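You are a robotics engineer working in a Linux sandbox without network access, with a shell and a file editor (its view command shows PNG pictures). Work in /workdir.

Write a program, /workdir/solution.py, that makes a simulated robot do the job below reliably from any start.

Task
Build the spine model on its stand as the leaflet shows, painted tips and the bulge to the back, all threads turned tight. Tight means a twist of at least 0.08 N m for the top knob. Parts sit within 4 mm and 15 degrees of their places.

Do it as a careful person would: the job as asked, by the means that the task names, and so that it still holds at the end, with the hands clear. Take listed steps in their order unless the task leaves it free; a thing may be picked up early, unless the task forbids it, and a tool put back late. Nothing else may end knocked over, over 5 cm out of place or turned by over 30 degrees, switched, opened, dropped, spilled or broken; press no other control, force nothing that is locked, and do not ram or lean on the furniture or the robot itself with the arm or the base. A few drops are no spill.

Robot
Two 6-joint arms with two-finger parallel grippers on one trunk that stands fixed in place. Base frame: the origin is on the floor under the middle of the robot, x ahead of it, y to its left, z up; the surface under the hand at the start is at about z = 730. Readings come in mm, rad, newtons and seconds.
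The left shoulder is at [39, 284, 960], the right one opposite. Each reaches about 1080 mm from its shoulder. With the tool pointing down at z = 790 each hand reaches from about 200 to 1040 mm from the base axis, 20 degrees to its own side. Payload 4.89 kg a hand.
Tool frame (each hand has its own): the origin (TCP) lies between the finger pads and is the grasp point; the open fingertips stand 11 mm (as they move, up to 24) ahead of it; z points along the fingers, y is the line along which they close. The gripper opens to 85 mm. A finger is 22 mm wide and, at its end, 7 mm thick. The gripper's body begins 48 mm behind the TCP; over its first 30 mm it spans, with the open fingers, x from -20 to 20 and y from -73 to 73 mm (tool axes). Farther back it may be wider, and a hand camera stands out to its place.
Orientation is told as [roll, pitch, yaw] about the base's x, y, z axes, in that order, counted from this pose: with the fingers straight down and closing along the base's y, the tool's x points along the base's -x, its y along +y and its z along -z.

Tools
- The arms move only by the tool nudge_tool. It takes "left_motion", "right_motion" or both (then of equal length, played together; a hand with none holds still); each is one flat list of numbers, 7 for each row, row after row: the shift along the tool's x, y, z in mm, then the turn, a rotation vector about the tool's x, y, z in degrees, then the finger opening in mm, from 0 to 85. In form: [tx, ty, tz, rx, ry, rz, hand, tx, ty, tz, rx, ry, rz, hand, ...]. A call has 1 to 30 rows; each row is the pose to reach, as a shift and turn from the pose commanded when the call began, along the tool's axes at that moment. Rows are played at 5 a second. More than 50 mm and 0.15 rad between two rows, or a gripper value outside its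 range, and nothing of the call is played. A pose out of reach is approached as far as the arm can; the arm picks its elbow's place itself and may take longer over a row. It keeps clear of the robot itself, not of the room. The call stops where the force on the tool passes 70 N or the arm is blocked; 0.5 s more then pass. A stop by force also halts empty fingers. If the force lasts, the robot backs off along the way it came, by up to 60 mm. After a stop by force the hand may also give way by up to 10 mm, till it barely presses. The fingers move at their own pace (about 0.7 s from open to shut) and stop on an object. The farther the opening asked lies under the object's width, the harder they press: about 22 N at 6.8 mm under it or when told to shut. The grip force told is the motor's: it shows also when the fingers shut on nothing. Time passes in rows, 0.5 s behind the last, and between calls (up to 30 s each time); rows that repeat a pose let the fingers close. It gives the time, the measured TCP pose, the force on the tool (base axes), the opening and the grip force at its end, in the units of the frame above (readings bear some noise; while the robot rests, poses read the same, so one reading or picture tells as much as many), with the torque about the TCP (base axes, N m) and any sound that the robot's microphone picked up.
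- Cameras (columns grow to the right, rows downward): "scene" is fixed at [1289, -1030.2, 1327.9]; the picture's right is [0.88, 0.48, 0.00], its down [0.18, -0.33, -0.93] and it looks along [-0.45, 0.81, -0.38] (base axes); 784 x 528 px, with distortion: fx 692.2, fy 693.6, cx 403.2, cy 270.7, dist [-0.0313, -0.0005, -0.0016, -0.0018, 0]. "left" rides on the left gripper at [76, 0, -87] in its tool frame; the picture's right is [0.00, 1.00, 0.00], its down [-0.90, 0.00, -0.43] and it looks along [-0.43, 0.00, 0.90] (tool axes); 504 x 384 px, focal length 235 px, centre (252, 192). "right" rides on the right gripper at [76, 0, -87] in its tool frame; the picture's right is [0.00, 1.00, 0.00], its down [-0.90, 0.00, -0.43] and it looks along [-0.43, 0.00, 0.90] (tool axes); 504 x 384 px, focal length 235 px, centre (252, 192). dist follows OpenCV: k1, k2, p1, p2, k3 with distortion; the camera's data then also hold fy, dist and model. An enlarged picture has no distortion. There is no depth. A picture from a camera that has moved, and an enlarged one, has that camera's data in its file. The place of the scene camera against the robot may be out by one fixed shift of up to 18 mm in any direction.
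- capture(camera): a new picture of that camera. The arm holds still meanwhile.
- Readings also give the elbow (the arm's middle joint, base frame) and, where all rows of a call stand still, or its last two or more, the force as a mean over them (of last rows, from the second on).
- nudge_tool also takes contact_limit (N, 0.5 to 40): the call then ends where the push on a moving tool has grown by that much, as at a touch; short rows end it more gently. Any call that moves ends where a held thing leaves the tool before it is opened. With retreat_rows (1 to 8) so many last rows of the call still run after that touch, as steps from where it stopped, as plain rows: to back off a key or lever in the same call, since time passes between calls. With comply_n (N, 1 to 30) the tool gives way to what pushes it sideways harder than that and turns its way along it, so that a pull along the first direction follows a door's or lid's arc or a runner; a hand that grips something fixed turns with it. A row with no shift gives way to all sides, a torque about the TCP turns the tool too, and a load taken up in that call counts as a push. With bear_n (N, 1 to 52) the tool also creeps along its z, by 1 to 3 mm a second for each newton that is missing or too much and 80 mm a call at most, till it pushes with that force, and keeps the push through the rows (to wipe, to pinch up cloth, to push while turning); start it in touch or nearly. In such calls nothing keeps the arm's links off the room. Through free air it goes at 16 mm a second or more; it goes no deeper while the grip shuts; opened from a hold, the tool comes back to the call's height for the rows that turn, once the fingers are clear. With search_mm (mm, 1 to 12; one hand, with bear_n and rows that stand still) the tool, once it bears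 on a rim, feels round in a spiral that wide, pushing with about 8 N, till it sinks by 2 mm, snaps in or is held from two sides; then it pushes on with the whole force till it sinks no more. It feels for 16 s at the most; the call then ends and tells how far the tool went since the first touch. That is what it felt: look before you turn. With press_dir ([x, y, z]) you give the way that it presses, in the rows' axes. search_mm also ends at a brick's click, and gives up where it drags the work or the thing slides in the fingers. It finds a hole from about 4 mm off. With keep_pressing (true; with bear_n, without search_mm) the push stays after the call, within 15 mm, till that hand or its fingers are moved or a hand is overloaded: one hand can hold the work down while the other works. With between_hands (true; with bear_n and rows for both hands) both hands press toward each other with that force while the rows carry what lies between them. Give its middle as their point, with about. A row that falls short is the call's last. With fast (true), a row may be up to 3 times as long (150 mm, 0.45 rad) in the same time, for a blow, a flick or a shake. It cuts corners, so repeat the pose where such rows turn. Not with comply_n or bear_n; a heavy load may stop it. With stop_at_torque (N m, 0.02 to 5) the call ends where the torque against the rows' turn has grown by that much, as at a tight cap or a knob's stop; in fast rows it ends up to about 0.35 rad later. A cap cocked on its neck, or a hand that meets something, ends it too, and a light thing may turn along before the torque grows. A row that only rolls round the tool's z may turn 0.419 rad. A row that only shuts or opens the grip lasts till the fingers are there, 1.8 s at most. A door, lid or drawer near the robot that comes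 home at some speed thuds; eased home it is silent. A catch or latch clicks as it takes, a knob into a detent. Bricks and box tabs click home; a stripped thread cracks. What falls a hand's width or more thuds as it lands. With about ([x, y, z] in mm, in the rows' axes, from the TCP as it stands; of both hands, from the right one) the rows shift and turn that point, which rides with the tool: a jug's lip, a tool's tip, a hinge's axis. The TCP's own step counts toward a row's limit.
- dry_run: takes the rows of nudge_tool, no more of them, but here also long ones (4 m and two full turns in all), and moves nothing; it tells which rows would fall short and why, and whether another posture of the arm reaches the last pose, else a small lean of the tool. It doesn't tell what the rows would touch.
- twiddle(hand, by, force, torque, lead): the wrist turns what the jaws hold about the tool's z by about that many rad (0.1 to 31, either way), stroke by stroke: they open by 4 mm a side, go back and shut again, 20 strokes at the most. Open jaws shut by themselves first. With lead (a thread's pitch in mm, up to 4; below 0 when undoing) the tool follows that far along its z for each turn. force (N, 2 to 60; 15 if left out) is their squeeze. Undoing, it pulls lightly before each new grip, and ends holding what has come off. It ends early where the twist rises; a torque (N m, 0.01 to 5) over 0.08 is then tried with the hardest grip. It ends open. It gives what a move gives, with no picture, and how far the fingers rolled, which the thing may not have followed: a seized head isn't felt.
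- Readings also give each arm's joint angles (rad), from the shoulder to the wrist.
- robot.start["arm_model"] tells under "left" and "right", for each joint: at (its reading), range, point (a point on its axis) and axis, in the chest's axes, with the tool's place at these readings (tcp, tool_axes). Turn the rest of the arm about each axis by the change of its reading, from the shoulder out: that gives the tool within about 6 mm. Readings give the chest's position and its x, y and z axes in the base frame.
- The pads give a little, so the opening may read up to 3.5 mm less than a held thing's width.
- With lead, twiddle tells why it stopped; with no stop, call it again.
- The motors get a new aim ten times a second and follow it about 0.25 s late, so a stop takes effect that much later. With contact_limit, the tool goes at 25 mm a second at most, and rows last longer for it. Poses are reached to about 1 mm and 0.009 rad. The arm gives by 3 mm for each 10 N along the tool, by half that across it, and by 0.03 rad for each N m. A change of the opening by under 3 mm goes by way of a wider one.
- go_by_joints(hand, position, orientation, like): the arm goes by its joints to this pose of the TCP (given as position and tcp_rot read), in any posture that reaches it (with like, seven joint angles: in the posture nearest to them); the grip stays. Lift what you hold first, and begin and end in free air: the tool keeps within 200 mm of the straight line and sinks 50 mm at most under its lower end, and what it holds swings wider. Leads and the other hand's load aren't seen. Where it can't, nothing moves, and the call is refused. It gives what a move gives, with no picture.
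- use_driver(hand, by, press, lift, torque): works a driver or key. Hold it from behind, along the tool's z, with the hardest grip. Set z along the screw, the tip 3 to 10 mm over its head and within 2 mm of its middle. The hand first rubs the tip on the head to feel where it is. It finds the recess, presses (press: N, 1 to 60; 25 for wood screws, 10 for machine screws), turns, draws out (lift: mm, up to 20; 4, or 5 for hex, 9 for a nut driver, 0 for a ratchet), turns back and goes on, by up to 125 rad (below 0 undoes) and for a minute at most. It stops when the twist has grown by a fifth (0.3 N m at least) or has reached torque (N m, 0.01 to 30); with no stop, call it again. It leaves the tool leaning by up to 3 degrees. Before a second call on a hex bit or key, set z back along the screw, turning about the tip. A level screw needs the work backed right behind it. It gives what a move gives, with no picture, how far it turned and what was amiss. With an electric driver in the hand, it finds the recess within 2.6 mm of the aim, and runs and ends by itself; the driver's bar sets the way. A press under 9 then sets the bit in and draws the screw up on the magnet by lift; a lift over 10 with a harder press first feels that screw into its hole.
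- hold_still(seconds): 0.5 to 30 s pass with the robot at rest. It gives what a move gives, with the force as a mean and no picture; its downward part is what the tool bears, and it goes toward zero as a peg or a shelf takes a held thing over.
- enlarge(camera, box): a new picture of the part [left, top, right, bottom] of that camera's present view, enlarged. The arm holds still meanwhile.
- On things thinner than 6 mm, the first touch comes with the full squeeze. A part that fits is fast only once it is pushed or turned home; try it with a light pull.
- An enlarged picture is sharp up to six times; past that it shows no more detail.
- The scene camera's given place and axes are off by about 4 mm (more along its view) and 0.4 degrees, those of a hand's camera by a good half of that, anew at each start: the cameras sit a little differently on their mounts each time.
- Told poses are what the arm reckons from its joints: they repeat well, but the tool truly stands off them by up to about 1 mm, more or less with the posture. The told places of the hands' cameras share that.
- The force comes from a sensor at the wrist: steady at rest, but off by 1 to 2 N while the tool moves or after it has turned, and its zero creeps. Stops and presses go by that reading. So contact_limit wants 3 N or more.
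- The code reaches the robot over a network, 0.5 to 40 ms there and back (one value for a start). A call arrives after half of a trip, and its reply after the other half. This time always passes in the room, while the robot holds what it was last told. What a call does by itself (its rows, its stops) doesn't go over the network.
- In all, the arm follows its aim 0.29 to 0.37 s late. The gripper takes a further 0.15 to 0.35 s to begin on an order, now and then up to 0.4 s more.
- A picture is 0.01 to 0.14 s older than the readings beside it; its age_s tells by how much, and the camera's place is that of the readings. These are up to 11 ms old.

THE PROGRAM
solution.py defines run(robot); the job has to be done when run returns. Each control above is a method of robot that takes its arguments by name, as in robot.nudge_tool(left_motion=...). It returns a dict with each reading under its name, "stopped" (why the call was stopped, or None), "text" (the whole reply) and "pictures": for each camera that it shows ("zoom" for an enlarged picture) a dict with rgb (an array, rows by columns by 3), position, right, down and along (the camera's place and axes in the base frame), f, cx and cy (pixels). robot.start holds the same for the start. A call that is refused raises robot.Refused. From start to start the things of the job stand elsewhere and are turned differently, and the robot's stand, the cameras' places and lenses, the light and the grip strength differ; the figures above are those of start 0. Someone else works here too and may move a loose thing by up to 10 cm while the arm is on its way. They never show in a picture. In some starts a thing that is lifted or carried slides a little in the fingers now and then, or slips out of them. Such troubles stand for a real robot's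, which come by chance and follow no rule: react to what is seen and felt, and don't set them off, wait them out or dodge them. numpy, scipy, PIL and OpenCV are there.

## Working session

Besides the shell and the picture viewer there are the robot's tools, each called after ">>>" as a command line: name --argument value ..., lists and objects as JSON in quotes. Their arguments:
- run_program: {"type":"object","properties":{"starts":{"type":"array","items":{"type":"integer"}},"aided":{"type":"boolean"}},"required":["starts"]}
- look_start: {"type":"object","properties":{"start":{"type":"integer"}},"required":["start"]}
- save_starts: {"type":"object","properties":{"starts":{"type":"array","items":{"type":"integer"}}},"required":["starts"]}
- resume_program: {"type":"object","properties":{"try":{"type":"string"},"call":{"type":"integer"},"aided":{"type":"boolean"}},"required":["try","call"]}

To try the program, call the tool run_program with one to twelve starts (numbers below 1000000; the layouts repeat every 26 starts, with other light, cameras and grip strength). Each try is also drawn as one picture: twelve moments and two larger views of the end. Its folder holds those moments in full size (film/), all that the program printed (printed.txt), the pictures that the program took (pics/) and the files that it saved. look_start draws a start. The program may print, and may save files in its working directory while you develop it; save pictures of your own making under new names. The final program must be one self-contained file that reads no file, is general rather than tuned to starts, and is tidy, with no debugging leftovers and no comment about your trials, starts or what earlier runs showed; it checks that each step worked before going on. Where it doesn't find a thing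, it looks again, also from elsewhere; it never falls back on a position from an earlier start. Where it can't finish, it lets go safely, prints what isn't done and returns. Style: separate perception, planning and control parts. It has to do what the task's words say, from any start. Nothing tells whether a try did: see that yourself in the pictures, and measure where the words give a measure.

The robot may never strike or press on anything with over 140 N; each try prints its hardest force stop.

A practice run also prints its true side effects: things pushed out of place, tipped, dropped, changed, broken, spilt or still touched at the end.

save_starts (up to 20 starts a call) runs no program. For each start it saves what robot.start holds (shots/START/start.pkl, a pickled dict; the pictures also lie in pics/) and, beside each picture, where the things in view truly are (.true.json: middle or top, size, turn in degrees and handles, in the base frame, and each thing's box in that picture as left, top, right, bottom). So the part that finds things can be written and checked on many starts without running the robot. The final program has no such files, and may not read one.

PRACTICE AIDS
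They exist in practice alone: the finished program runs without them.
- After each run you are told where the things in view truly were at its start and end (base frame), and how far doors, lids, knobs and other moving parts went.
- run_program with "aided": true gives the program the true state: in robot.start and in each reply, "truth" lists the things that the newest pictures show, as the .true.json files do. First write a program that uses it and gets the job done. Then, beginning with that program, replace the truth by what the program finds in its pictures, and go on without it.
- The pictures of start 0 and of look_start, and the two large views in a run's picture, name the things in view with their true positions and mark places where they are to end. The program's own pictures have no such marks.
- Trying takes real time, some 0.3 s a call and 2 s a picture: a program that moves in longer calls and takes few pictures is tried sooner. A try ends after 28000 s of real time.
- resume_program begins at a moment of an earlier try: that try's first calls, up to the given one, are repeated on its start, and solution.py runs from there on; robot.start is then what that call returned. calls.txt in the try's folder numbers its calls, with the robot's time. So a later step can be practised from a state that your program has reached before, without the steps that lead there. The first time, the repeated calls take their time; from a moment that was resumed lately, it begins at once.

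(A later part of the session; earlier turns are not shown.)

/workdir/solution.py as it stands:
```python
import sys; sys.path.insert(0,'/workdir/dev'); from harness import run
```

>>> run_program --starts '[4211,3019,4007]'

```text
start 4211: the program ran to its end; ended at 1677 s after 1030 calls; force stops 0; side effects: none; picture: runs/045_start4211/film.png
truly, at the start (base frame, mm): large disc middle [1076.0, -182.0, 735.0], turned 173.0 degrees; red marked vertebra middle [642.0, 76.0, 745.0], turned -123.0 degrees; bulging disc middle [970.0, -144.0, 735.0], turned 177.0 degrees; orange marked vertebra middle [435.0, 40.0, 745.0], turned -53.0 degrees; large disc middle [734.0, -280.0, 735.0], turned 163.0 degrees; yellow marked vertebra middle [572.0, -144.0, 744.0], turned -37.0 degrees; large disc middle [670.0, -183.0, 735.0], turned -58.0 degrees; green marked vertebra middle [607.0, 229.0, 744.0], turned -135.0 degrees; large disc middle [901.0, -75.0, 735.0], turned 137.0 degrees; teal marked vertebra middle [714.0, 173.0, 743.0], turned -164.0 degrees; small disc middle [845.0, -131.0, 734.0], turned -101.0 degrees; blue marked vertebra middle [536.0, -43.0, 742.0], turned -43.0 degrees; small disc middle [914.0, -190.0, 734.0], turned -22.0 degrees; purple marked vertebra middle [493.0, 155.0, 741.0], turned 179.0 degrees; small disc middle [956.0, -286.0, 734.0], turned 129.0 degrees; top knob middle [820.0, 93.0, 737.0], turned 164.0 degrees
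truly, at the end (base frame, mm): large disc middle [744.0, -54.0, 964.0], turned 135.0 degrees; red marked vertebra middle [760.0, -40.0, 844.0], turned -45.0 degrees; bulging disc middle [743.0, -55.0, 855.0], turned -45.0 degrees; orange marked vertebra middle [757.0, -43.0, 877.0], turned -45.0 degrees; large disc middle [741.0, -58.0, 928.0], turned 135.0 degrees; yellow marked vertebra middle [756.0, -43.0, 911.0], turned -45.0 degrees; large disc middle [740.0, -59.0, 891.0], turned -45.0 degrees; green marked vertebra middle [760.0, -41.0, 945.0], turned -47.0 degrees; large disc middle [747.0, -51.0, 819.0], turned 135.0 degrees; teal marked vertebra middle [764.0, -37.0, 977.0], turned -46.0 degrees; small disc middle [747.0, -51.0, 997.0], turned -45.0 degrees; blue marked vertebra middle [767.0, -34.0, 1010.0], turned -45.0 degrees; small disc middle [751.0, -48.0, 1028.0], turned -46.0 degrees; purple marked vertebra middle [768.0, -32.0, 1041.0], turned -45.0 degrees; small disc middle [752.0, -48.0, 1057.0], turned 134.0 degrees; top knob middle [751.0, -48.0, 1070.0], turned -160.0 degrees
260 Setback: the fingers did not close on the blue disc.
1029 The knob is tight: it holds against 0.46 N m.
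1029 The spine model is built.

start 3019: the program ran to its end; ended at 1363 s after 654 calls; force stops 0; side effects: none; picture: runs/045_start3019/film.png
truly, at the start (base frame, mm): large disc middle [930.0, -132.0, 735.0], turned 27.0 degrees; red marked vertebra middle [642.0, 18.0, 745.0], turned -49.0 degrees; bulging disc middle [924.0, -272.0, 735.0], turned -137.0 degrees; orange marked vertebra middle [499.0, 24.0, 745.0], turned -139.0 degrees; large disc middle [868.0, -305.0, 735.0], turned -64.0 degrees; yellow marked vertebra middle [663.0, -122.0, 744.0], turned 120.0 degrees; large disc middle [867.0, -178.0, 735.0], turned -111.0 degrees; green marked vertebra middle [688.0, 187.0, 744.0], turned 116.0 degrees; large disc middle [979.0, -208.0, 735.0], turned 12.0 degrees; teal marked vertebra middle [847.0, 157.0, 743.0], turned 30.0 degrees; small disc middle [839.0, -236.0, 734.0], turned -49.0 degrees; blue marked vertebra middle [573.0, -56.0, 742.0], turned 58.0 degrees; small disc middle [701.0, -226.0, 734.0], turned 3.0 degrees; purple marked vertebra middle [585.0, 113.0, 741.0], turned 94.0 degrees; small disc middle [763.0, -174.0, 734.0], turned 162.0 degrees; top knob middle [1068.0, -162.0, 737.0], turned 71.0 degrees
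truly, at the end (base frame, mm): large disc middle [815.0, -54.0, 964.0], turned -44.0 degrees; red marked vertebra middle [830.0, -40.0, 844.0], turned -45.0 degrees; bulging disc middle [815.0, -56.0, 855.0], turned -46.0 degrees; orange marked vertebra middle [827.0, -43.0, 877.0], turned -45.0 degrees; large disc middle [818.0, -51.0, 819.0], turned -47.0 degrees; yellow marked vertebra middle [828.0, -43.0, 911.0], turned -44.0 degrees; large disc middle [811.0, -60.0, 891.0], turned -45.0 degrees; green marked vertebra middle [830.0, -40.0, 945.0], turned -44.0 degrees; large disc middle [812.0, -57.0, 928.0], turned -44.0 degrees; teal marked vertebra middle [833.0, -36.0, 977.0], turned -44.0 degrees; small disc middle [819.0, -51.0, 997.0], turned -45.0 degrees; blue marked vertebra middle [837.0, -34.0, 1010.0], turned -46.0 degrees; small disc middle [822.0, -48.0, 1057.0], turned -47.0 degrees; purple marked vertebra middle [838.0, -31.0, 1041.0], turned -45.0 degrees; small disc middle [821.0, -48.0, 1028.0], turned 135.0 degrees; top knob middle [822.0, -48.0, 1070.0], turned 147.0 degrees
653 The knob is tight: it holds against 0.22 N m.
653 The spine model is built.

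start 4007: the program ran to its end; ended at 1477 s after 769 calls; force stops 0; side effects: none; picture: runs/045_start4007/film.png
truly, at the start (base frame, mm): large disc middle [930.0, -131.0, 735.0], turned 27.0 degrees; red marked vertebra middle [642.0, 18.0, 745.0], turned -49.0 degrees; bulging disc middle [924.0, -271.0, 735.0], turned -137.0 degrees; orange marked vertebra middle [499.0, 24.0, 745.0], turned -139.0 degrees; large disc middle [868.0, -305.0, 735.0], turned -64.0 degrees; yellow marked vertebra middle [663.0, -122.0, 744.0], turned 120.0 degrees; large disc middle [867.0, -178.0, 735.0], turned -111.0 degrees; green marked vertebra middle [688.0, 187.0, 744.0], turned 116.0 degrees; large disc middle [979.0, -208.0, 735.0], turned 12.0 degrees; teal marked vertebra middle [847.0, 158.0, 743.0], turned 30.0 degrees; small disc middle [839.0, -236.0, 734.0], turned -49.0 degrees; blue marked vertebra middle [573.0, -56.0, 742.0], turned 58.0 degrees; small disc middle [701.0, -225.0, 734.0], turned 3.0 degrees; purple marked vertebra middle [585.0, 113.0, 741.0], turned 94.0 degrees; small disc middle [763.0, -174.0, 734.0], turned 162.0 degrees; top knob middle [1068.0, -162.0, 737.0], turned 71.0 degrees
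truly, at the end (base frame, mm): large disc middle [812.0, -58.0, 928.0], turned -50.0 degrees; red marked vertebra middle [830.0, -40.0, 844.0], turned -45.0 degrees; bulging disc middle [815.0, -55.0, 855.0], turned -48.0 degrees; orange marked vertebra middle [827.0, -44.0, 877.0], turned -46.0 degrees; large disc middle [819.0, -52.0, 819.0], turned -48.0 degrees; yellow marked vertebra middle [827.0, -44.0, 911.0], turned -45.0 degrees; large disc middle [812.0, -59.0, 892.0], turned -47.0 degrees; green marked vertebra middle [830.0, -41.0, 944.0], turned -45.0 degrees; large disc middle [816.0, -55.0, 964.0], turned -45.0 degrees; teal marked vertebra middle [834.0, -38.0, 977.0], turned -49.0 degrees; small disc middle [819.0, -51.0, 997.0], turned -45.0 degrees; blue marked vertebra middle [837.0, -35.0, 1010.0], turned -50.0 degrees; small disc middle [822.0, -47.0, 1057.0], turned -47.0 degrees; purple marked vertebra middle [838.0, -32.0, 1041.0], turned -45.0 degrees; small disc middle [822.0, -49.0, 1028.0], turned 135.0 degrees; top knob middle [822.0, -48.0, 1070.0], turned 151.0 degrees
768 The knob is tight: it holds against 0.44 N m.
768 The spine model is built.
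```

```bash
cd /workdir && cp dev/main.py solution.py && cp dev/main.py dev/final_v4.py; for s in 4211 3019 4007; do echo == $s; grep -E "=> (let_go|tighten|run_down)" runs/045_start$s/log.txt | awk '{printf "%s:%.2f@%s ", substr($2,1,1), $3, $4}'; echo; grep -i -E "HEARD|crack" runs/045_start$s/log.txt | cut -c1-200; done
```

```text
== 4211
l:-0.02@0.0 l:-0.02@0.0 l:-0.05@0.14 l:-0.06@0.28 l:0.11@0.34 l:0.03@0.34 l:-0.03@0.34 l:0.03@0.34 l:0.01@0.34 l:0.11@0.34 l:-0.04@0.44 l:-0.02@0.56 l:0.04@0.68 l:-0.02@0.8 l:0.01@0.93 l:0.00@1.03 l:-0.10@1.15 l:-0.02@1.28 l:-0.04@1.39 l:-0.02@1.51 l:0.00@1.62 l:-0.04@1.74 l:0.06@1.89 l:-0.04@2.0 l:0.02@2.11 l:-0.05@2.24 l:-0.02@2.37 l:0.01@2.49 l:0.03@2.62 l:-0.05@2.74 l:0.00@2.85 l:0.06@2.93 l:0.04@2.93 l:0.06@2.93 l:0.03@2.93 l:0.05@2.93 l:0.01@2.93 l:0.03@3.03 l:0.03@3.14 l:-0.02@3.29 l:0.00@3.43 l:-0.07@3.52 l:-0.07@3.61 l:0.00@3.71 l:0.06@3.78 l:0.01@3.78 l:-0.01@3.78 l:0.06@3.78 l:-0.03@3.78 l:-0.01@3.78 l:-0.02@3.88 l:-0.01@4.03 l:-0.10@4.15 l:-0.05@4.26 l:-0.02@4.35 l:-0.05@4.48 l:0.06@4.58 l:-0.01@4.73 l:-0.03@4.83 l:-0.03@4.91 l:0.05@4.91 l:-0.04@4.91 l:0.04@4.91 l:0.06@4.91 l:0.02@4.91 l:0.03@5.01 l:0.03@5.11 l:-0.03@5.2 l:-0.01@5.31 l:-0.04@5.4 l:-0.09@5.53 l:-0.01@5.63 l:-0.06@5.73 l:-0.01@5.83 l:0.12@5.94 l:0.13@5.94 l:0.41@5.94 l:0.46@5.94 t:0.46@5.94 r:0.46@5.94 
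== 3019
l:-0.01@0.0 l:0.03@0.0 l:0.04@0.25 l:0.01@0.5 l:0.05@0.75 l:0.02@1.0 l:0.03@1.25 l:0.01@1.5 l:0.03@1.75 l:0.02@2.0 l:0.02@2.25 l:0.00@2.5 l:0.04@2.75 l:0.03@3.0 l:0.04@3.25 l:0.01@3.5 l:-0.01@3.75 l:0.02@4.0 l:0.01@4.25 l:0.00@4.5 l:0.00@4.75 l:0.02@5.0 l:0.04@5.25 l:-0.02@5.5 l:0.00@5.75 l:0.24@6.0 l:0.24@6.25 l:0.22@6.25 t:0.22@6.25 r:0.22@6.25 
== 4007
l:0.04@0.0 l:0.04@0.0 l:0.02@0.25 l:-0.01@0.5 l:0.03@0.75 l:-0.01@1.0 l:-0.01@1.25 l:0.01@1.5 l:-0.01@1.75 l:0.01@2.0 l:0.01@2.25 l:0.04@2.5 l:0.00@2.75 l:0.05@3.0 l:0.03@3.25 l:-0.01@3.5 l:0.00@3.75 l:-0.01@4.0 l:0.00@4.25 l:0.02@4.5 l:0.02@4.75 l:0.00@5.0 l:0.03@5.25 l:0.03@5.25 l:0.02@5.25 l:0.01@5.25 l:0.01@5.25 l:-0.01@5.25 l:-0.02@5.35 l:0.01@5.6 l:0.00@5.6 l:0.01@5.6 l:0.02@5.6 l:0.00@5.6 l:0.02@5.6 l:-0.14@5.7 l:0.55@5.94 l:0.44@5.94 t:0.44@5.94 r:0.44@5.94 
```

```bash
cd /workdir && cat src/a_kit.py | head -230
```

```text
"""Builds the spine model on its stand.

Both hand cameras survey the table. Each part is then gripped from its front with the hand leaning
back, so that the bar passes in front of the gripper, is guided down the bar to its seat and let go.
A part that cannot be gripped that way where it lies is first moved, by either hand, to a free spot.
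Last, the knob is screwed down.

Units are mm, rad, N and N m. A frame is a 4 x 4 matrix. The frame of a part has its origin in the
middle of the underside, x to the back and z up. A stance is a tool pose with a level closing line:
[x, y, z, heading, lean], the fingers pointing toward `heading`, `lean` away from straight down.
"""
import contextlib
import functools
import itertools
from dataclasses import dataclass, field, replace

import cv2
import numpy as np
from scipy.sparse.csgraph import dijkstra
from scipy.spatial import cKDTree
from scipy.spatial.transform import Rotation

# ======================================================================================================
# Geometry
# ======================================================================================================

DEG = np.pi / 180
TABLE_Z = 730.0
HANDS = ("left", "right")
SIDE = {"left": 1, "right": -1}
FINGERS_DOWN = np.diag([-1.0, 1.0, -1.0, 1.0])


def frame(x=0.0, y=0.0, z=0.0, yaw=0.0, pitch=0.0):
    """The frame at (x, y, z), turned about z and then about its own y. Arrays give arrays of frames."""
    x, y, z, yaw, pitch = np.broadcast_arrays(x, y, z, yaw, pitch)
    c, s, cp, sp, zero = np.cos(yaw), np.sin(yaw), np.cos(pitch), np.sin(pitch), np.zeros(x.shape)
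    rows = [[c * cp, -s, c * sp, x], [s * cp, c, s * sp, y], [-sp, zero, cp, z], [zero, zero, zero, zero + 1]]
    return np.moveaxis(np.array(rows, float), (0, 1), (-2, -1))


def frame_of(axes, position):
    result = np.eye(4)
    result[:3, :3], result[:3, 3] = axes, position
    return result


def apply(frames, points):
    """Points (n x 3) given in a frame, or in each of several, as seen from outside."""
    return np.asarray(points, float) @ np.swapaxes(frames[..., :3, :3], -1, -2) + frames[..., None, :3, 3]


def point_in(one_frame, x=0.0, y=0.0, z=0.0):
    return apply(one_frame, [[x, y, z]])[0]


def inverse(frames):
    return np.linalg.inv(frames)


def unit(vectors):
    vectors = np.asarray(vectors, float)
    return vectors / np.maximum(np.linalg.norm(vectors, axis=-1, keepdims=True), 1e-12)


def wrap(angle):
    return (angle + np.pi) % (2 * np.pi) - np.pi


def yaw_of(frames):
    return np.arctan2(-frames[..., 0, 1], frames[..., 1, 1])


def tool_frame(stances):
    x, y, z, heading, lean = np.moveaxis(np.asarray(stances, float), -1, 0)
    return frame(x, y, z, heading, -lean) @ FINGERS_DOWN


def stance_of(tools):
    lean = np.arctan2(-tools[..., 2, 0], -tools[..., 2, 2])
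    return np.stack([tools[..., 0, 3], tools[..., 1, 3], tools[..., 2, 3], yaw_of(tools), lean], -1)


def raised(frames, by):
    return frame(z=by) @ frames


def turn_between(a, b):
    """The rotation vector, in the axes of frame a, that turns a into b."""
    return Rotation.from_matrix(a[:3, :3].T @ b[:3, :3]).as_rotvec()


def blend(a, b, share):
    turn = Rotation.from_rotvec(turn_between(a, b) * share).as_matrix()
    return frame_of(a[:3, :3] @ turn, a[:3, 3] + share * (b[:3, 3] - a[:3, 3]))


def distance(a, b):
    return float(np.linalg.norm(a[:3, 3] - b[:3, 3]))


# ======================================================================================================
# The kit
# ======================================================================================================

UPRIGHT, ON_FRONT, UPSIDE_DOWN = range(3)   # the ways a part can lie, a quarter turn apart


@dataclass(frozen=True)
class Kind:
    name: str
    finish: str             # the colour of its top face
    depth: float            # of the round body, front to back
    width: float
    height: float
    rim: float              # by how much the top face stands back from the outline
    symmetry: int = 1       # how many turns about z leave it as it was
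    wedge: float = 0.0      # by how much the top face slopes to the back
    tip_hue: float = None   # of a vertebra's painted tip
    span: float = 0.0       # across a vertebra's arms

    @property
    def is_vertebra(self):
        return self.tip_hue is not None

    @property
    def middle(self):
        """The frame halfway along the slot, with z along it."""
        return frame(pitch=self.wedge / 2) @ frame(z=self.height / 2)

    @property
    def top(self):
        return self.middle @ frame(z=self.height / 2, pitch=self.wedge / 2)

    def resting(self, quarters):
        """Its frame where it lies at the origin, tipped forward by so many quarter turns."""
        pitch = self.wedge / 2 - quarters * (np.pi + self.wedge) / 2
        height = self.depth / 2 if quarters == ON_FRONT else self.middle[2, 3]
        return frame(self.middle[0, 3], 0, height, pitch=pitch) @ inverse(self.middle)


BLUE_DISC = Kind("blue disc", "blue", 32, 45, 10, 1.55, symmetry=2)
PINK_DISC = Kind("pink disc", "pink", 32, 45, 10, 1.55)
GREY_DISC = Kind("grey disc", "grey", 28, 37, 8, 1.3, symmetry=2)
KNOB = Kind("knob", "black", 27, 27, 15, 0, symmetry=12)
L5 = Kind("L5 (red tip)", "bone", 35, 50, 27, 0.6, wedge=8 * DEG, tip_hue=0 * DEG, span=84)
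L4 = Kind("L4 (orange tip)", "bone", 35, 48, 27, 0.6, wedge=7 * DEG, tip_hue=21 * DEG, span=80)
L3 = Kind("L3 (yellow tip)", "bone", 34, 46, 27, 0.6, wedge=6 * DEG, tip_hue=47 * DEG, span=86)
L2 = Kind("L2 (green tip)", "bone", 33, 44, 26, 0.6, wedge=4 * DEG, tip_hue=125 * DEG, span=76)
L1 = Kind("L1 (teal tip)", "bone", 32, 42, 25, 0.6, wedge=-1 * DEG, tip_hue=180 * DEG, span=70)
T12 = Kind("T12 (blue tip)", "bone", 30, 40, 23, 0.6, wedge=-4 * DEG, tip_hue=222 * DEG, span=52)
T11 = Kind("T11 (purple tip)", "bone", 29, 38, 21, 0.6, wedge=-4 * DEG, tip_hue=270 * DEG, span=52)
VERTEBRAE = (L5, L4, L3, L2, L1, T12, T11)
LEAFLET = (BLUE_DISC, L5, PINK_DISC, L4, BLUE_DISC, L3, BLUE_DISC, L2, BLUE_DISC, L1,
           GREY_DISC, T12, GREY_DISC, T11, GREY_DISC, KNOB)

SLOT = (3.0, 6.3)           # half sizes
SLOT_CHAMFER = 1.3
TIP_AT = (52.0, 0.0, 11.0)  # the middle of a vertebra's painted tip
TIP_WIDTH = 8.5
BULGE_AT, BULGE_RADIUS = 17.0, 5.0      # of the pink disc
BOSS_WIDTH, BOSS_HEIGHT = 18.0, 4.0     # the narrow foot on which the knob stands
BAR = (2.25, 5.5)           # half sizes
STUD_RADIUS = 2.3
STUD_LENGTH = 12.0
THREAD_PITCH = 1.0
STAND_HEIGHT = 344.0        # the stand's frame lies at the tip of its stud, with x to the back
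BASE = (80.0, 75.0)         # half sizes
BASE_Z = TABLE_Z + 14.5
BASE_TOP = frame(x=3.0, z=BASE_Z - TABLE_Z - STAND_HEIGHT)
NAME_PLATE = (10.2, 45.2)   # half sizes
NAME_PLATE_AT = BASE_TOP @ frame(x=-59.0)
SACRUM = ((0, -260, 20, 50), (0, -266, 22, 57), (4, -273, 21, 56), (16, -279, 18, 42), (28, -285, 15, 37),
          (37, -293, 14, 30), (45, -302, 13, 22), (50, -312, 10, 14))    # level sections: x, z and half sizes


def seat_depth(step):
    """How far down the bar, from the tip of the stud, the underside of a leaflet step's part ends up."""
    return STUD_LENGTH + sum(kind.height for kind in LEAFLET[step:-1])


def bar_frame(depth):
    """The bar's cross-section at a depth, in the stand's frame. It bends as the wedges of the stack do."""
    section, reached = frame(z=-min(depth, STUD_LENGTH)), STUD_LENGTH
    for kind in LEAFLET[-2::-1]:
        length = np.clip(depth - reached, 0, kind.height)
        half_bend = frame(pitch=-kind.wedge * length / kind.height / 2)
        section = section @ half_bend @ frame(z=-length) @ half_bend
        reached += kind.height
    return section @ frame(z=-max(depth - reached, 0))


def on_bar(kind, depth):
    """The frame of a part whose underside is at a depth on the bar (above it, if that is negative)."""
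    return bar_frame(depth - kind.height / 2) @ inverse(kind.middle)


@dataclass(eq=False)
class Part:
    kind: Kind
    pose: np.ndarray
    score: float = 0.0      # how well the pictures bear it out
    leans: bool = False     # it lies aslant on something; the pose is then a level one about the same middle

    @property
    def quarters(self):
        return round(np.arccos(np.clip(self.pose[2, 2], -1, 1)) / (np.pi / 2))

    @property
    def centre(self):
        return point_in(self.pose, 20 if self.kind.is_vertebra else 0, 0, 10)

    def turned_over(self):
        """The same part, with the face that was taken for its top as its underside."""
        lying = self.kind.resting(UPSIDE_DOWN)
        return replace(self, pose=self.pose @ frame(self.kind.top[0, 3] + lying[0, 3], yaw=np.pi) @ lying)
```

>>> run_program --starts '[5200,5203,5207,5211,5214,5219,5222]'

```text
start 5200: the program ran to its end; ended at 1379 s after 721 calls; force stops 0; side effects: none; picture: runs/046_start5200/film.png
truly, at the start (base frame, mm): large disc middle [803.0, -162.0, 735.0], turned -154.0 degrees; red marked vertebra middle [613.0, 116.0, 745.0], turned -48.0 degrees; bulging disc middle [727.0, -293.0, 735.0], turned 169.0 degrees; orange marked vertebra middle [408.0, 126.0, 745.0], turned 94.0 degrees; large disc middle [714.0, -110.0, 735.0], turned 75.0 degrees; yellow marked vertebra middle [598.0, -90.0, 744.0], turned -56.0 degrees; large disc middle [699.0, -217.0, 735.0], turned -23.0 degrees; green marked vertebra middle [595.0, 265.0, 744.0], turned 172.0 degrees; large disc middle [1016.0, -64.0, 735.0], turned 154.0 degrees; teal marked vertebra middle [780.0, 244.0, 743.0], turned -94.0 degrees; small disc middle [936.0, -7.0, 734.0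], turned -25.0 degrees; blue marked vertebra middle [543.0, 25.0, 742.0], turned 167.0 degrees; small disc middle [838.0, 149.0, 734.0], turned -114.0 degrees; purple marked vertebra middle [522.0, 178.0, 741.0], turned 70.0 degrees; small disc middle [909.0, -246.0, 734.0], turned 133.0 degrees; top knob middle [889.0, -149.0, 737.0], turned -53.0 degrees
truly, at the end (base frame, mm): large disc middle [741.0, 13.0, 928.0], turned 135.0 degrees; red marked vertebra middle [759.0, 31.0, 844.0], turned -45.0 degrees; bulging disc middle [745.0, 16.0, 855.0], turned -45.0 degrees; orange marked vertebra middle [756.0, 28.0, 877.0], turned -45.0 degrees; large disc middle [740.0, 11.0, 891.0], turned -45.0 degrees; yellow marked vertebra middle [755.0, 28.0, 911.0], turned -45.0 degrees; large disc middle [748.0, 19.0, 819.0], turned -45.0 degrees; green marked vertebra middle [758.0, 30.0, 945.0], turned -45.0 degrees; large disc middle [744.0, 17.0, 964.0], turned 137.0 degrees; teal marked vertebra middle [763.0, 34.0, 977.0], turned -46.0 degrees; small disc middle [751.0, 24.0, 1057.0], turned -45.0 degrees; blue marked vertebra middle [765.0, 38.0, 1010.0], turned -45.0 degrees; small disc middle [748.0, 20.0, 997.0], turned -46.0 degrees; purple marked vertebra middle [767.0, 39.0, 1041.0], turned -45.0 degrees; small disc middle [750.0, 23.0, 1028.0], turned 135.0 degrees; top knob middle [751.0, 23.0, 1070.0], turned -5.0 degrees
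The knob is tight: it holds against 0.27 N m.
The spine model is built.

start 5203: the program ran to its end; ended at 1461 s after 735 calls; force stops 0; side effects: none; picture: runs/046_start5203/film.png
truly, at the start (base frame, mm): large disc middle [930.0, -132.0, 735.0], turned 27.0 degrees; red marked vertebra middle [642.0, 18.0, 745.0], turned -49.0 degrees; bulging disc middle [924.0, -272.0, 735.0], turned -137.0 degrees; orange marked vertebra middle [499.0, 24.0, 745.0], turned -139.0 degrees; large disc middle [868.0, -305.0, 735.0], turned -64.0 degrees; yellow marked vertebra middle [663.0, -122.0, 744.0], turned 120.0 degrees; large disc middle [867.0, -178.0, 735.0], turned -111.0 degrees; green marked vertebra middle [688.0, 187.0, 744.0], turned 116.0 degrees; large disc middle [979.0, -208.0, 735.0], turned 12.0 degrees; teal marked vertebra middle [847.0, 157.0, 743.0], turned 30.0 degrees; small disc middle [839.0, -236.0, 734.0], turned -49.0 degrees; blue marked vertebra middle [573.0, -56.0, 742.0], turned 58.0 degrees; small disc middle [701.0, -226.0, 734.0], turned 3.0 degrees; purple marked vertebra middle [585.0, 113.0, 741.0], turned 94.0 degrees; small disc middle [763.0, -174.0, 734.0], turned 162.0 degrees; top knob middle [1068.0, -162.0, 737.0], turned 71.0 degrees
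truly, at the end (base frame, mm): large disc middle [816.0, -55.0, 964.0], turned -45.0 degrees; red marked vertebra middle [830.0, -40.0, 844.0], turned -45.0 degrees; bulging disc middle [815.0, -55.0, 855.0], turned -46.0 degrees; orange marked vertebra middle [827.0, -43.0, 877.0], turned -45.0 degrees; large disc middle [819.0, -52.0, 819.0], turned -46.0 degrees; yellow marked vertebra middle [827.0, -43.0, 911.0], turned -44.0 degrees; large disc middle [811.0, -59.0, 891.0], turned -45.0 degrees; green marked vertebra middle [830.0, -40.0, 944.0], turned -44.0 degrees; large disc middle [813.0, -58.0, 928.0], turned -45.0 degrees; teal marked vertebra middle [834.0, -37.0, 977.0], turned -46.0 degrees; small disc middle [819.0, -51.0, 997.0], turned -44.0 degrees; blue marked vertebra middle [837.0, -34.0, 1010.0], turned -45.0 degrees; small disc middle [822.0, -48.0, 1057.0], turned -45.0 degrees; purple marked vertebra middle [838.0, -31.0, 1041.0], turned -43.0 degrees; small disc middle [821.0, -49.0, 1028.0], turned 135.0 degrees; top knob middle [822.0, -48.0, 1070.0], turned 149.0 degrees
Setback: the fingers did not close on the L2 (green tip).
Setback: the L1 (teal tip) did not go onto the bar.
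The knob is tight: it holds against 0.36 N m.
The spine model is built.

start 5207: the program ran to its end; ended at 1302 s after 663 calls; force stops 0; side effects: none; picture: runs/046_start5207/film.png
truly, at the start (base frame, mm): large disc middle [714.0, -321.0, 735.0], turned -153.0 degrees; red marked vertebra middle [619.0, 73.0, 745.0], turned 171.0 degrees; bulging disc middle [865.0, -234.0, 735.0], turned -142.0 degrees; orange marked vertebra middle [429.0, 6.0, 745.0], turned 44.0 degrees; large disc middle [802.0, -260.0, 735.0], turned 152.0 degrees; yellow marked vertebra middle [591.0, -141.0, 744.0], turned 147.0 degrees; large disc middle [472.0, -103.0, 735.0], turned 146.0 degrees; green marked vertebra middle [760.0, 358.0, 744.0], turned -26.0 degrees; large disc middle [852.0, 32.0, 735.0], turned 106.0 degrees; teal marked vertebra middle [478.0, 114.0, 743.0], turned 131.0 degrees; small disc middle [885.0, -157.0, 734.0], turned -16.0 degrees; blue marked vertebra middle [534.0, -36.0, 742.0], turned -72.0 degrees; small disc middle [934.0, -80.0, 734.0], turned 62.0 degrees; purple marked vertebra middle [726.0, 137.0, 741.0], turned 54.0 degrees; small disc middle [979.0, -162.0, 734.0], turned 119.0 degrees; top knob middle [693.0, -193.0, 737.0], turned 160.0 degrees
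truly, at the end (base frame, mm): large disc middle [741.0, -58.0, 928.0], turned 133.0 degrees; red marked vertebra middle [759.0, -40.0, 844.0], turned -45.0 degrees; bulging disc middle [744.0, -54.0, 855.0], turned -44.0 degrees; orange marked vertebra middle [756.0, -43.0, 877.0], turned -45.0 degrees; large disc middle [740.0, -59.0, 891.0], turned 135.0 degrees; yellow marked vertebra middle [755.0, -42.0, 911.0], turned -43.0 degrees; large disc middle [748.0, -52.0, 819.0], turned 135.0 degrees; green marked vertebra middle [758.0, -41.0, 945.0], turned -46.0 degrees; large disc middle [744.0, -55.0, 964.0], turned 134.0 degrees; teal marked vertebra middle [762.0, -36.0, 977.0], turned -44.0 degrees; small disc middle [751.0, -49.0, 1028.0], turned -46.0 degrees; blue marked vertebra middle [766.0, -34.0, 1010.0], turned -45.0 degrees; small disc middle [752.0, -49.0, 1057.0], turned -45.0 degrees; purple marked vertebra middle [768.0, -32.0, 1041.0], turned -45.0 degrees; small disc middle [749.0, -51.0, 997.0], turned 135.0 degrees; top knob middle [751.0, -48.0, 1070.0], turned -171.0 degrees
Setback: the fingers did not close on the L2 (green tip).
The knob is tight: it holds against 0.31 N m.
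The spine model is built.

start 5211: the program ran to its end; ended at 1451 s after 727 calls; force stops 0; side effects: none; picture: runs/046_start5211/film.png
truly, at the start (base frame, mm): large disc middle [1032.0, -127.0, 735.0], turned -34.0 degrees; red marked vertebra middle [552.0, 0.0, 745.0], turned -63.0 degrees; bulging disc middle [879.0, -291.0, 735.0], turned -55.0 degrees; orange marked vertebra middle [370.0, 13.0, 745.0], turned -175.0 degrees; large disc middle [646.0, -207.0, 735.0], turned 36.0 degrees; yellow marked vertebra middle [589.0, -135.0, 744.0], turned -114.0 degrees; large disc middle [800.0, -308.0, 735.0], turned -101.0 degrees; green marked vertebra middle [673.0, 258.0, 744.0], turned 46.0 degrees; large disc middle [1063.0, -211.0, 735.0], turned -54.0 degrees; teal marked vertebra middle [657.0, 127.0, 743.0], turned -115.0 degrees; small disc middle [864.0, -110.0, 734.0], turned -73.0 degrees; blue marked vertebra middle [472.0, -58.0, 742.0], turned -142.0 degrees; small disc middle [879.0, 81.0, 734.0], turned 63.0 degrees; purple marked vertebra middle [472.0, 83.0, 741.0], turned -64.0 degrees; small disc middle [971.0, -91.0, 734.0], turned -92.0 degrees; top knob middle [940.0, -146.0, 737.0], turned 69.0 degrees
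truly, at the end (base frame, mm): large disc middle [741.0, -58.0, 928.0], turned -40.0 degrees; red marked vertebra middle [759.0, -39.0, 844.0], turned -45.0 degrees; bulging disc middle [744.0, -56.0, 855.0], turned -45.0 degrees; orange marked vertebra middle [756.0, -43.0, 877.0], turned -47.0 degrees; large disc middle [740.0, -60.0, 892.0], turned -45.0 degrees; yellow marked vertebra middle [756.0, -43.0, 911.0], turned -45.0 degrees; large disc middle [748.0, -51.0, 819.0], turned -46.0 degrees; green marked vertebra middle [758.0, -39.0, 945.0], turned -43.0 degrees; large disc middle [744.0, -55.0, 964.0], turned -44.0 degrees; teal marked vertebra middle [763.0, -37.0, 977.0], turned -46.0 degrees; small disc middle [751.0, -48.0, 1028.0], turned -45.0 degrees; blue marked vertebra middle [765.0, -33.0, 1010.0], turned -45.0 degrees; small disc middle [748.0, -51.0, 997.0], turned 129.0 degrees; purple marked vertebra middle [767.0, -32.0, 1041.0], turned -44.0 degrees; small disc middle [751.0, -48.0, 1057.0], turned -49.0 degrees; top knob middle [751.0, -48.0, 1070.0], turned 148.0 degrees
Setback: a part slipped out of the right hand.
Setback: a part slipped out of the left hand.
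Setback: a part slipped out of the left hand.
The knob is tight: it holds against 0.21 N m.
The spine model is built.

start 5214: the program ran to its end; ended at 1377 s after 679 calls; force stops 0; side effects: none; picture: runs/046_start5214/film.png
truly, at the start (base frame, mm): large disc middle [781.0, 21.0, 735.0], turned 175.0 degrees; red marked vertebra middle [406.0, -7.0, 745.0], turned 118.0 degrees; bulging disc middle [696.0, 59.0, 735.0], turned -5.0 degrees; orange marked vertebra middle [286.0, -153.0, 745.0], turned 12.0 degrees; large disc middle [895.0, -21.0, 735.0], turned -88.0 degrees; yellow marked vertebra middle [592.0, -164.0, 744.0], turned -102.0 degrees; large disc middle [707.0, 134.0, 735.0], turned -103.0 degrees; green marked vertebra middle [313.0, 173.0, 744.0], turned 157.0 degrees; large disc middle [512.0, 144.0, 735.0], turned -176.0 degrees; teal marked vertebra middle [429.0, 126.0, 743.0], turned 0.0 degrees; small disc middle [803.0, -218.0, 734.0], turned -143.0 degrees; blue marked vertebra middle [398.0, -193.0, 742.0], turned 113.0 degrees; small disc middle [708.0, -57.0, 734.0], turned -175.0 degrees; purple marked vertebra middle [274.0, -13.0, 741.0], turned -22.0 degrees; small disc middle [596.0, 138.0, 734.0], turned -147.0 degrees; top knob middle [810.0, 80.0, 737.0], turned -35.0 degrees
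truly, at the end (base frame, mm): large disc middle [565.0, -8.0, 819.0], turned 180.0 degrees; red marked vertebra middle [565.0, 9.0, 844.0], turned 0.0 degrees; bulging disc middle [565.0, -13.0, 855.0], turned 0.0 degrees; orange marked vertebra middle [566.0, 4.0, 877.0], turned 0.0 degrees; large disc middle [566.0, -18.0, 892.0], turned 0.0 degrees; yellow marked vertebra middle [564.0, 5.0, 911.0], turned 0.0 degrees; large disc middle [565.0, -13.0, 964.0], turned 180.0 degrees; green marked vertebra middle [565.0, 8.0, 945.0], turned 0.0 degrees; large disc middle [564.0, -17.0, 928.0], turned 180.0 degrees; teal marked vertebra middle [565.0, 13.0, 977.0], turned 0.0 degrees; small disc middle [564.0, -3.0, 1028.0], turned 0.0 degrees; blue marked vertebra middle [565.0, 18.0, 1010.0], turned 0.0 degrees; small disc middle [565.0, -7.0, 997.0], turned 180.0 degrees; purple marked vertebra middle [565.0, 20.0, 1041.0], turned 2.0 degrees; small disc middle [565.0, -2.0, 1057.0], turned -1.0 degrees; top knob middle [565.0, -3.0, 1070.0], turned -54.0 degrees
The knob is tight: it holds against 0.26 N m.
The spine model is built.

start 5219: the program ran to its end; ended at 1170 s after 634 calls; force stops 0; side effects: none; picture: runs/046_start5219/film.png
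truly, at the start (base frame, mm): large disc middle [969.0, 19.0, 735.0], turned 159.0 degrees; red marked vertebra middle [456.0, -46.0, 745.0], turned 0.0 degrees; bulging disc middle [816.0, 192.0, 735.0], turned -123.0 degrees; orange marked vertebra middle [319.0, -183.0, 745.0], turned -107.0 degrees; large disc middle [770.0, -23.0, 735.0], turned 173.0 degrees; yellow marked vertebra middle [664.0, -127.0, 744.0], turned 144.0 degrees; large disc middle [768.0, 65.0, 735.0], turned -116.0 degrees; green marked vertebra middle [341.0, 218.0, 744.0], turned -34.0 degrees; large disc middle [947.0, 168.0, 735.0], turned 8.0 degrees; teal marked vertebra middle [465.0, 142.0, 743.0], turned 39.0 degrees; small disc middle [663.0, 190.0, 734.0], turned 35.0 degrees; blue marked vertebra middle [451.0, -143.0, 742.0], turned 65.0 degrees; small disc middle [746.0, 144.0, 734.0], turned -122.0 degrees; purple marked vertebra middle [328.0, 0.0, 741.0], turned 157.0 degrees; small disc middle [879.0, -52.0, 734.0], turned -77.0 degrees; top knob middle [812.0, -96.0, 737.0], turned -97.0 degrees
truly, at the end (base frame, mm): large disc middle [887.0, 71.0, 735.0], turned 171.0 degrees; red marked vertebra middle [615.0, 59.0, 844.0], turned 0.0 degrees; bulging disc middle [616.0, 37.0, 855.0], turned -1.0 degrees; orange marked vertebra middle [616.0, 55.0, 877.0], turned 0.0 degrees; large disc middle [616.0, 42.0, 819.0], turned 180.0 degrees; yellow marked vertebra middle [616.0, 54.0, 911.0], turned 0.0 degrees; large disc middle [616.0, 32.0, 892.0], turned -180.0 degrees; green marked vertebra middle [341.0, 218.0, 744.0], turned -34.0 degrees; large disc middle [947.0, 168.0, 735.0], turned 8.0 degrees; teal marked vertebra middle [465.0, 142.0, 743.0],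 turned 39.0 degrees; small disc middle [663.0, 190.0, 734.0], turned 35.0 degrees; blue marked vertebra middle [451.0, -143.0, 742.0], turned 65.0 degrees; small disc middle [746.0, 144.0, 734.0], turned -122.0 degrees; purple marked vertebra middle [328.0, 0.0, 741.0], turned 157.0 degrees; small disc middle [879.0, -52.0, 734.0], turned -77.0 degrees; top knob middle [812.0, -96.0, 737.0], turned -97.0 degrees
Setback: a part slipped out of the right hand.
Setback: the fingers did not close on the blue disc.
Not finished: the blue disc could not be put on. Still to do: blue disc, L2 (green tip), blue disc, L1 (teal tip), grey disc, T12 (blue tip), grey disc, T11 (purple tip), grey disc, knob.

start 5222: the program ran to its end; ended at 1366 s after 673 calls; force stops 0; side effects: none; picture: runs/046_start5222/film.png
truly, at the start (base frame, mm): large disc middle [577.0, -44.0, 735.0], turned -49.0 degrees; red marked vertebra middle [607.0, 235.0, 745.0], turned 2.0 degrees; bulging disc middle [724.0, -96.0, 735.0], turned 148.0 degrees; orange marked vertebra middle [308.0, -78.0, 745.0], turned 139.0 degrees; large disc middle [817.0, 18.0, 735.0], turned 75.0 degrees; yellow marked vertebra middle [457.0, -72.0, 744.0], turned 32.0 degrees; large disc middle [710.0, 153.0, 735.0], turned -5.0 degrees; green marked vertebra middle [344.0, 292.0, 744.0], turned 162.0 degrees; large disc middle [711.0, 98.0, 735.0], turned -167.0 degrees; teal marked vertebra middle [381.0, 154.0, 743.0], turned -96.0 degrees; small disc middle [755.0, 18.0, 734.0], turned -92.0 degrees; blue marked vertebra middle [260.0, 42.0, 742.0], turned 11.0 degrees; small disc middle [678.0, -7.0, 734.0], turned 122.0 degrees; purple marked vertebra middle [363.0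, 52.0, 741.0], turned -53.0 degrees; small disc middle [813.0, 227.0, 734.0], turned -177.0 degrees; top knob middle [826.0, -140.0, 737.0], turned 17.0 degrees
truly, at the end (base frame, mm): large disc middle [565.0, 83.0, 928.0], turned 0.0 degrees; red marked vertebra middle [566.0, 109.0, 844.0], turned 0.0 degrees; bulging disc middle [566.0, 87.0, 855.0], turned 1.0 degrees; orange marked vertebra middle [565.0, 105.0, 877.0], turned 0.0 degrees; large disc middle [566.0, 87.0, 964.0], turned -1.0 degrees; yellow marked vertebra middle [567.0, 104.0, 911.0], turned -2.0 degrees; large disc middle [565.0, 93.0, 819.0], turned 1.0 degrees; green marked vertebra middle [566.0, 108.0, 945.0], turned 0.0 degrees; large disc middle [566.0, 83.0, 892.0], turned 179.0 degrees; teal marked vertebra middle [565.0, 114.0, 977.0], turned 0.0 degrees; small disc middle [566.0, 97.0, 1057.0], turned 0.0 degrees; blue marked vertebra middle [566.0, 118.0, 1010.0], turned 1.0 degrees; small disc middle [566.0, 97.0, 1028.0], turned 180.0 degrees; purple marked vertebra middle [566.0, 120.0, 1041.0], turned -2.0 degrees; small disc middle [565.0, 93.0, 997.0], turned 179.0 degrees; top knob middle [565.0, 97.0, 1070.0], turned 35.0 degrees
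Setback: the fingers did not close on the pink disc.
The knob is tight: it holds against 0.25 N m.
The spine model is built.
```

```bash
cd /workdir; cat dev/cl; ls runs/046_start5219/pics | grep png | tr '\n' ' '; echo; dev/cl 046_start5219 300 640
```

```text
#!/usr/bin/env python3
# cl RUN [a b]: picture calls, or durations of calls a..b
import sys
L=[l.split() for l in open(f'/workdir/runs/{sys.argv[1]}/calls.txt')]
if len(sys.argv)==2: print(' '.join(f'{l[0]}@{float(l[1]):.0f}' for l in L if l[3]!='nudge_tool' and int(l[0])>90))
else: print(' '.join(f"{l[0]}:{float(l[1])-float(p[1]):.1f}{'' if l[3]=='nudge_tool' else '*'}" for p,l in zip(L,L[1:]) if int(sys.argv[2])<=int(l[0])<=int(sys.argv[3])))
000_left.png 000_right.png 000_scene.png 001_left.png 002_right.png 012_left.png 014_left.png 016_left.png 017_zoom.png 018_zoom.png 019_zoom.png 020_zoom.png 022_left.png 025_left.png 027_left.png 028_zoom.png 029_zoom.png 030_zoom.png 031_zoom.png 033_left.png 035_left.png 038_left.png 039_zoom.png 040_zoom.png 041_zoom.png 042_zoom.png 044_left.png 046_left.png 048_left.png 049_zoom.png 051_zoom.png 052_zoom.png 053_zoom.png 057_right.png 059_right.png 061_right.png 062_zoom.png 063_zoom.png 064_zoom.png 065_zoom.png 067_right.png 070_right.png 072_right.png 073_zoom.png 074_zoom.png 075_zoom.png 076_zoom.png 078_right.png 080_right.png 083_right.png 084_zoom.png 085_zoom.png 086_zoom.png 087_zoom.png 089_right.png 091_right.png 093_right.png 094_zoom.png 095_zoom.png 096_zoom.png 097_zoom.png 103_zoom.png 106_zoom.png 110_zoom.png 114_zoom.png 140_zoom.png 146_zoom.png 167_zoom.png 185_zoom.png 208_zoom.png 224_zoom.png 229_zoom.png 249_zoom.png 267_zoom.png 289_zoom.png 295_zoom.png 300_zoom.png 303_zoom.png 318_zoom.png 324_zoom.png 341_zoom.png 357_zoom.png 367_zoom.png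 371_zoom.png 386_zoom.png 401_zoom.png 415_zoom.png 430_zoom.png 444_zoom.png 459_zoom.png 474_zoom.png 488_zoom.png 503_zoom.png 517_zoom.png 532_zoom.png 546_zoom.png 561_zoom.png 576_zoom.png 590_zoom.png 604_zoom.png 619_zoom.png 633_zoom.png 648_zoom.png 662_zoom.png 677_zoom.png 
300:0.1* 301:1.8 302:1.0 303:3.1 304:1.3 305:1.7 306:1.7 307:1.1 308:2.9 309:2.5 310:1.3 311:1.7 312:4.7 313:4.7 314:1.5 315:0.0* 316:2.3 317:0.9 318:3.1 319:1.3 320:1.2 321:1.7 322:2.3 323:1.3 324:0.1* 325:6.4 326:5.5 327:2.4 328:0.0* 329:2.0 330:0.9 331:3.1 332:1.5 333:1.6 334:1.8 335:1.1 336:2.9 337:2.4 338:1.3 339:1.7 340:3.2 341:1.5 342:0.0* 343:2.0 344:1.0 345:3.1 346:1.5 347:1.7 348:1.1 349:1.1 350:2.9 351:1.8 352:1.3 353:1.7 354:2.9 355:1.5 356:0.0* 357:2.1 358:1.1 359:3.0 360:1.5 361:1.7 362:1.2 363:1.1 364:2.9 365:2.4 366:1.3 367:1.7 368:3.4 369:1.5 370:0.0* 371:1.9 372:1.1 373:3.1 374:1.5 375:1.7 376:1.2 377:0.8 378:2.9 379:2.5 380:1.2 381:1.7 382:2.8 383:1.4 384:0.1* 385:1.8 386:0.9 387:3.1 388:1.4 389:1.7 390:1.1 391:1.1 392:2.9 393:1.9 394:1.3 395:1.7 396:3.8 397:1.5 398:0.0* 399:2.2 400:1.1 401:3.1 402:1.5 403:1.7 404:1.1 405:1.1 406:2.9 407:2.4 408:1.5 409:1.7 410:3.3 411:1.4 412:0.1* 413:2.0 414:0.9 415:3.2 416:1.3 417:1.6 418:1.2 419:1.1 420:2.8 421:2.3 422:1.3 423:1.7 424:3.7 425:1.5 426:0.0* 427:2.1 428:0.9 429:3.1 430:1.5 431:1.6 432:1.2 433:0.9 434:2.8 435:2.4 436:1.4 437:1.6 438:3.2 439:1.5 440:0.0* 441:1.9 442:1.1 443:3.1 444:1.5 445:1.7 446:1.1 447:1.1 448:2.9 449:2.3 450:1.2 451:1.7 452:3.1 453:1.5 454:0.0* 455:2.1 456:0.9 457:3.1 458:1.3 459:1.7 460:1.2 461:1.0 462:2.9 463:2.3 464:1.3 465:1.7 466:3.7 467:1.5 468:0.0* 469:2.1 470:1.1 471:3.1 472:1.5 473:1.7 474:1.1 475:1.1 476:2.9 477:2.5 478:1.5 479:1.6 480:4.1 481:1.5 482:0.0* 483:2.5 484:0.8 485:3.1 486:1.3 487:1.7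 488:1.2 489:1.0 490:2.9 491:2.4 492:1.4 493:1.7 494:3.8 495:1.5 496:0.0* 497:2.1 498:1.1 499:3.1 500:1.5 501:1.6 502:1.2 503:1.1 504:2.9 505:2.3 506:1.3 507:1.7 508:3.2 509:1.5 510:0.0* 511:3.0 512:1.0 513:3.1 514:1.5 515:1.7 516:1.1 517:0.9 518:2.9 519:2.6 520:1.3 521:1.7 522:4.2 523:1.5 524:0.0* 525:2.0 526:1.1 527:3.1 528:1.5 529:1.7 530:1.1 531:1.1 532:2.9 533:2.2 534:1.3 535:1.7 536:3.3 537:1.5 538:0.0* 539:2.1 540:1.1 541:3.1 542:1.3 543:1.6 544:1.2 545:0.9 546:2.9 547:2.5 548:1.3 549:1.7 550:2.9 551:1.5 552:0.0* 553:1.9 554:1.1 555:3.1 556:1.3 557:1.6 558:1.2 559:1.0 560:2.9 561:2.1 562:1.3 563:1.7 564:2.9 565:1.7 566:0.0* 567:1.8 568:1.1 569:3.0 570:1.3 571:1.7 572:1.1 573:0.9 574:2.9 575:2.4 576:1.3 577:1.7 578:2.8 579:1.5 580:0.0* 581:1.8 582:0.9 583:3.1 584:1.4 585:1.7 586:1.2 587:1.0 588:2.9 589:2.3 590:1.3 591:1.7 592:2.8 593:1.5 594:0.0* 595:1.8 596:1.1 597:3.0 598:1.5 599:1.7 600:1.1 601:1.1 602:2.9 603:2.2 604:1.3 605:1.7 606:3.7 607:1.5 608:0.0* 609:2.0 610:0.9 611:3.1 612:1.5 613:1.7 614:1.1 615:0.9 616:2.9 617:2.6 618:1.2 619:1.7 620:2.9 621:1.5 622:0.0* 623:1.8 624:0.9 625:3.1 626:1.5 627:1.7 628:1.1 629:1.1 630:2.8 631:2.4 632:1.3 633:1.7 634:4.3
```

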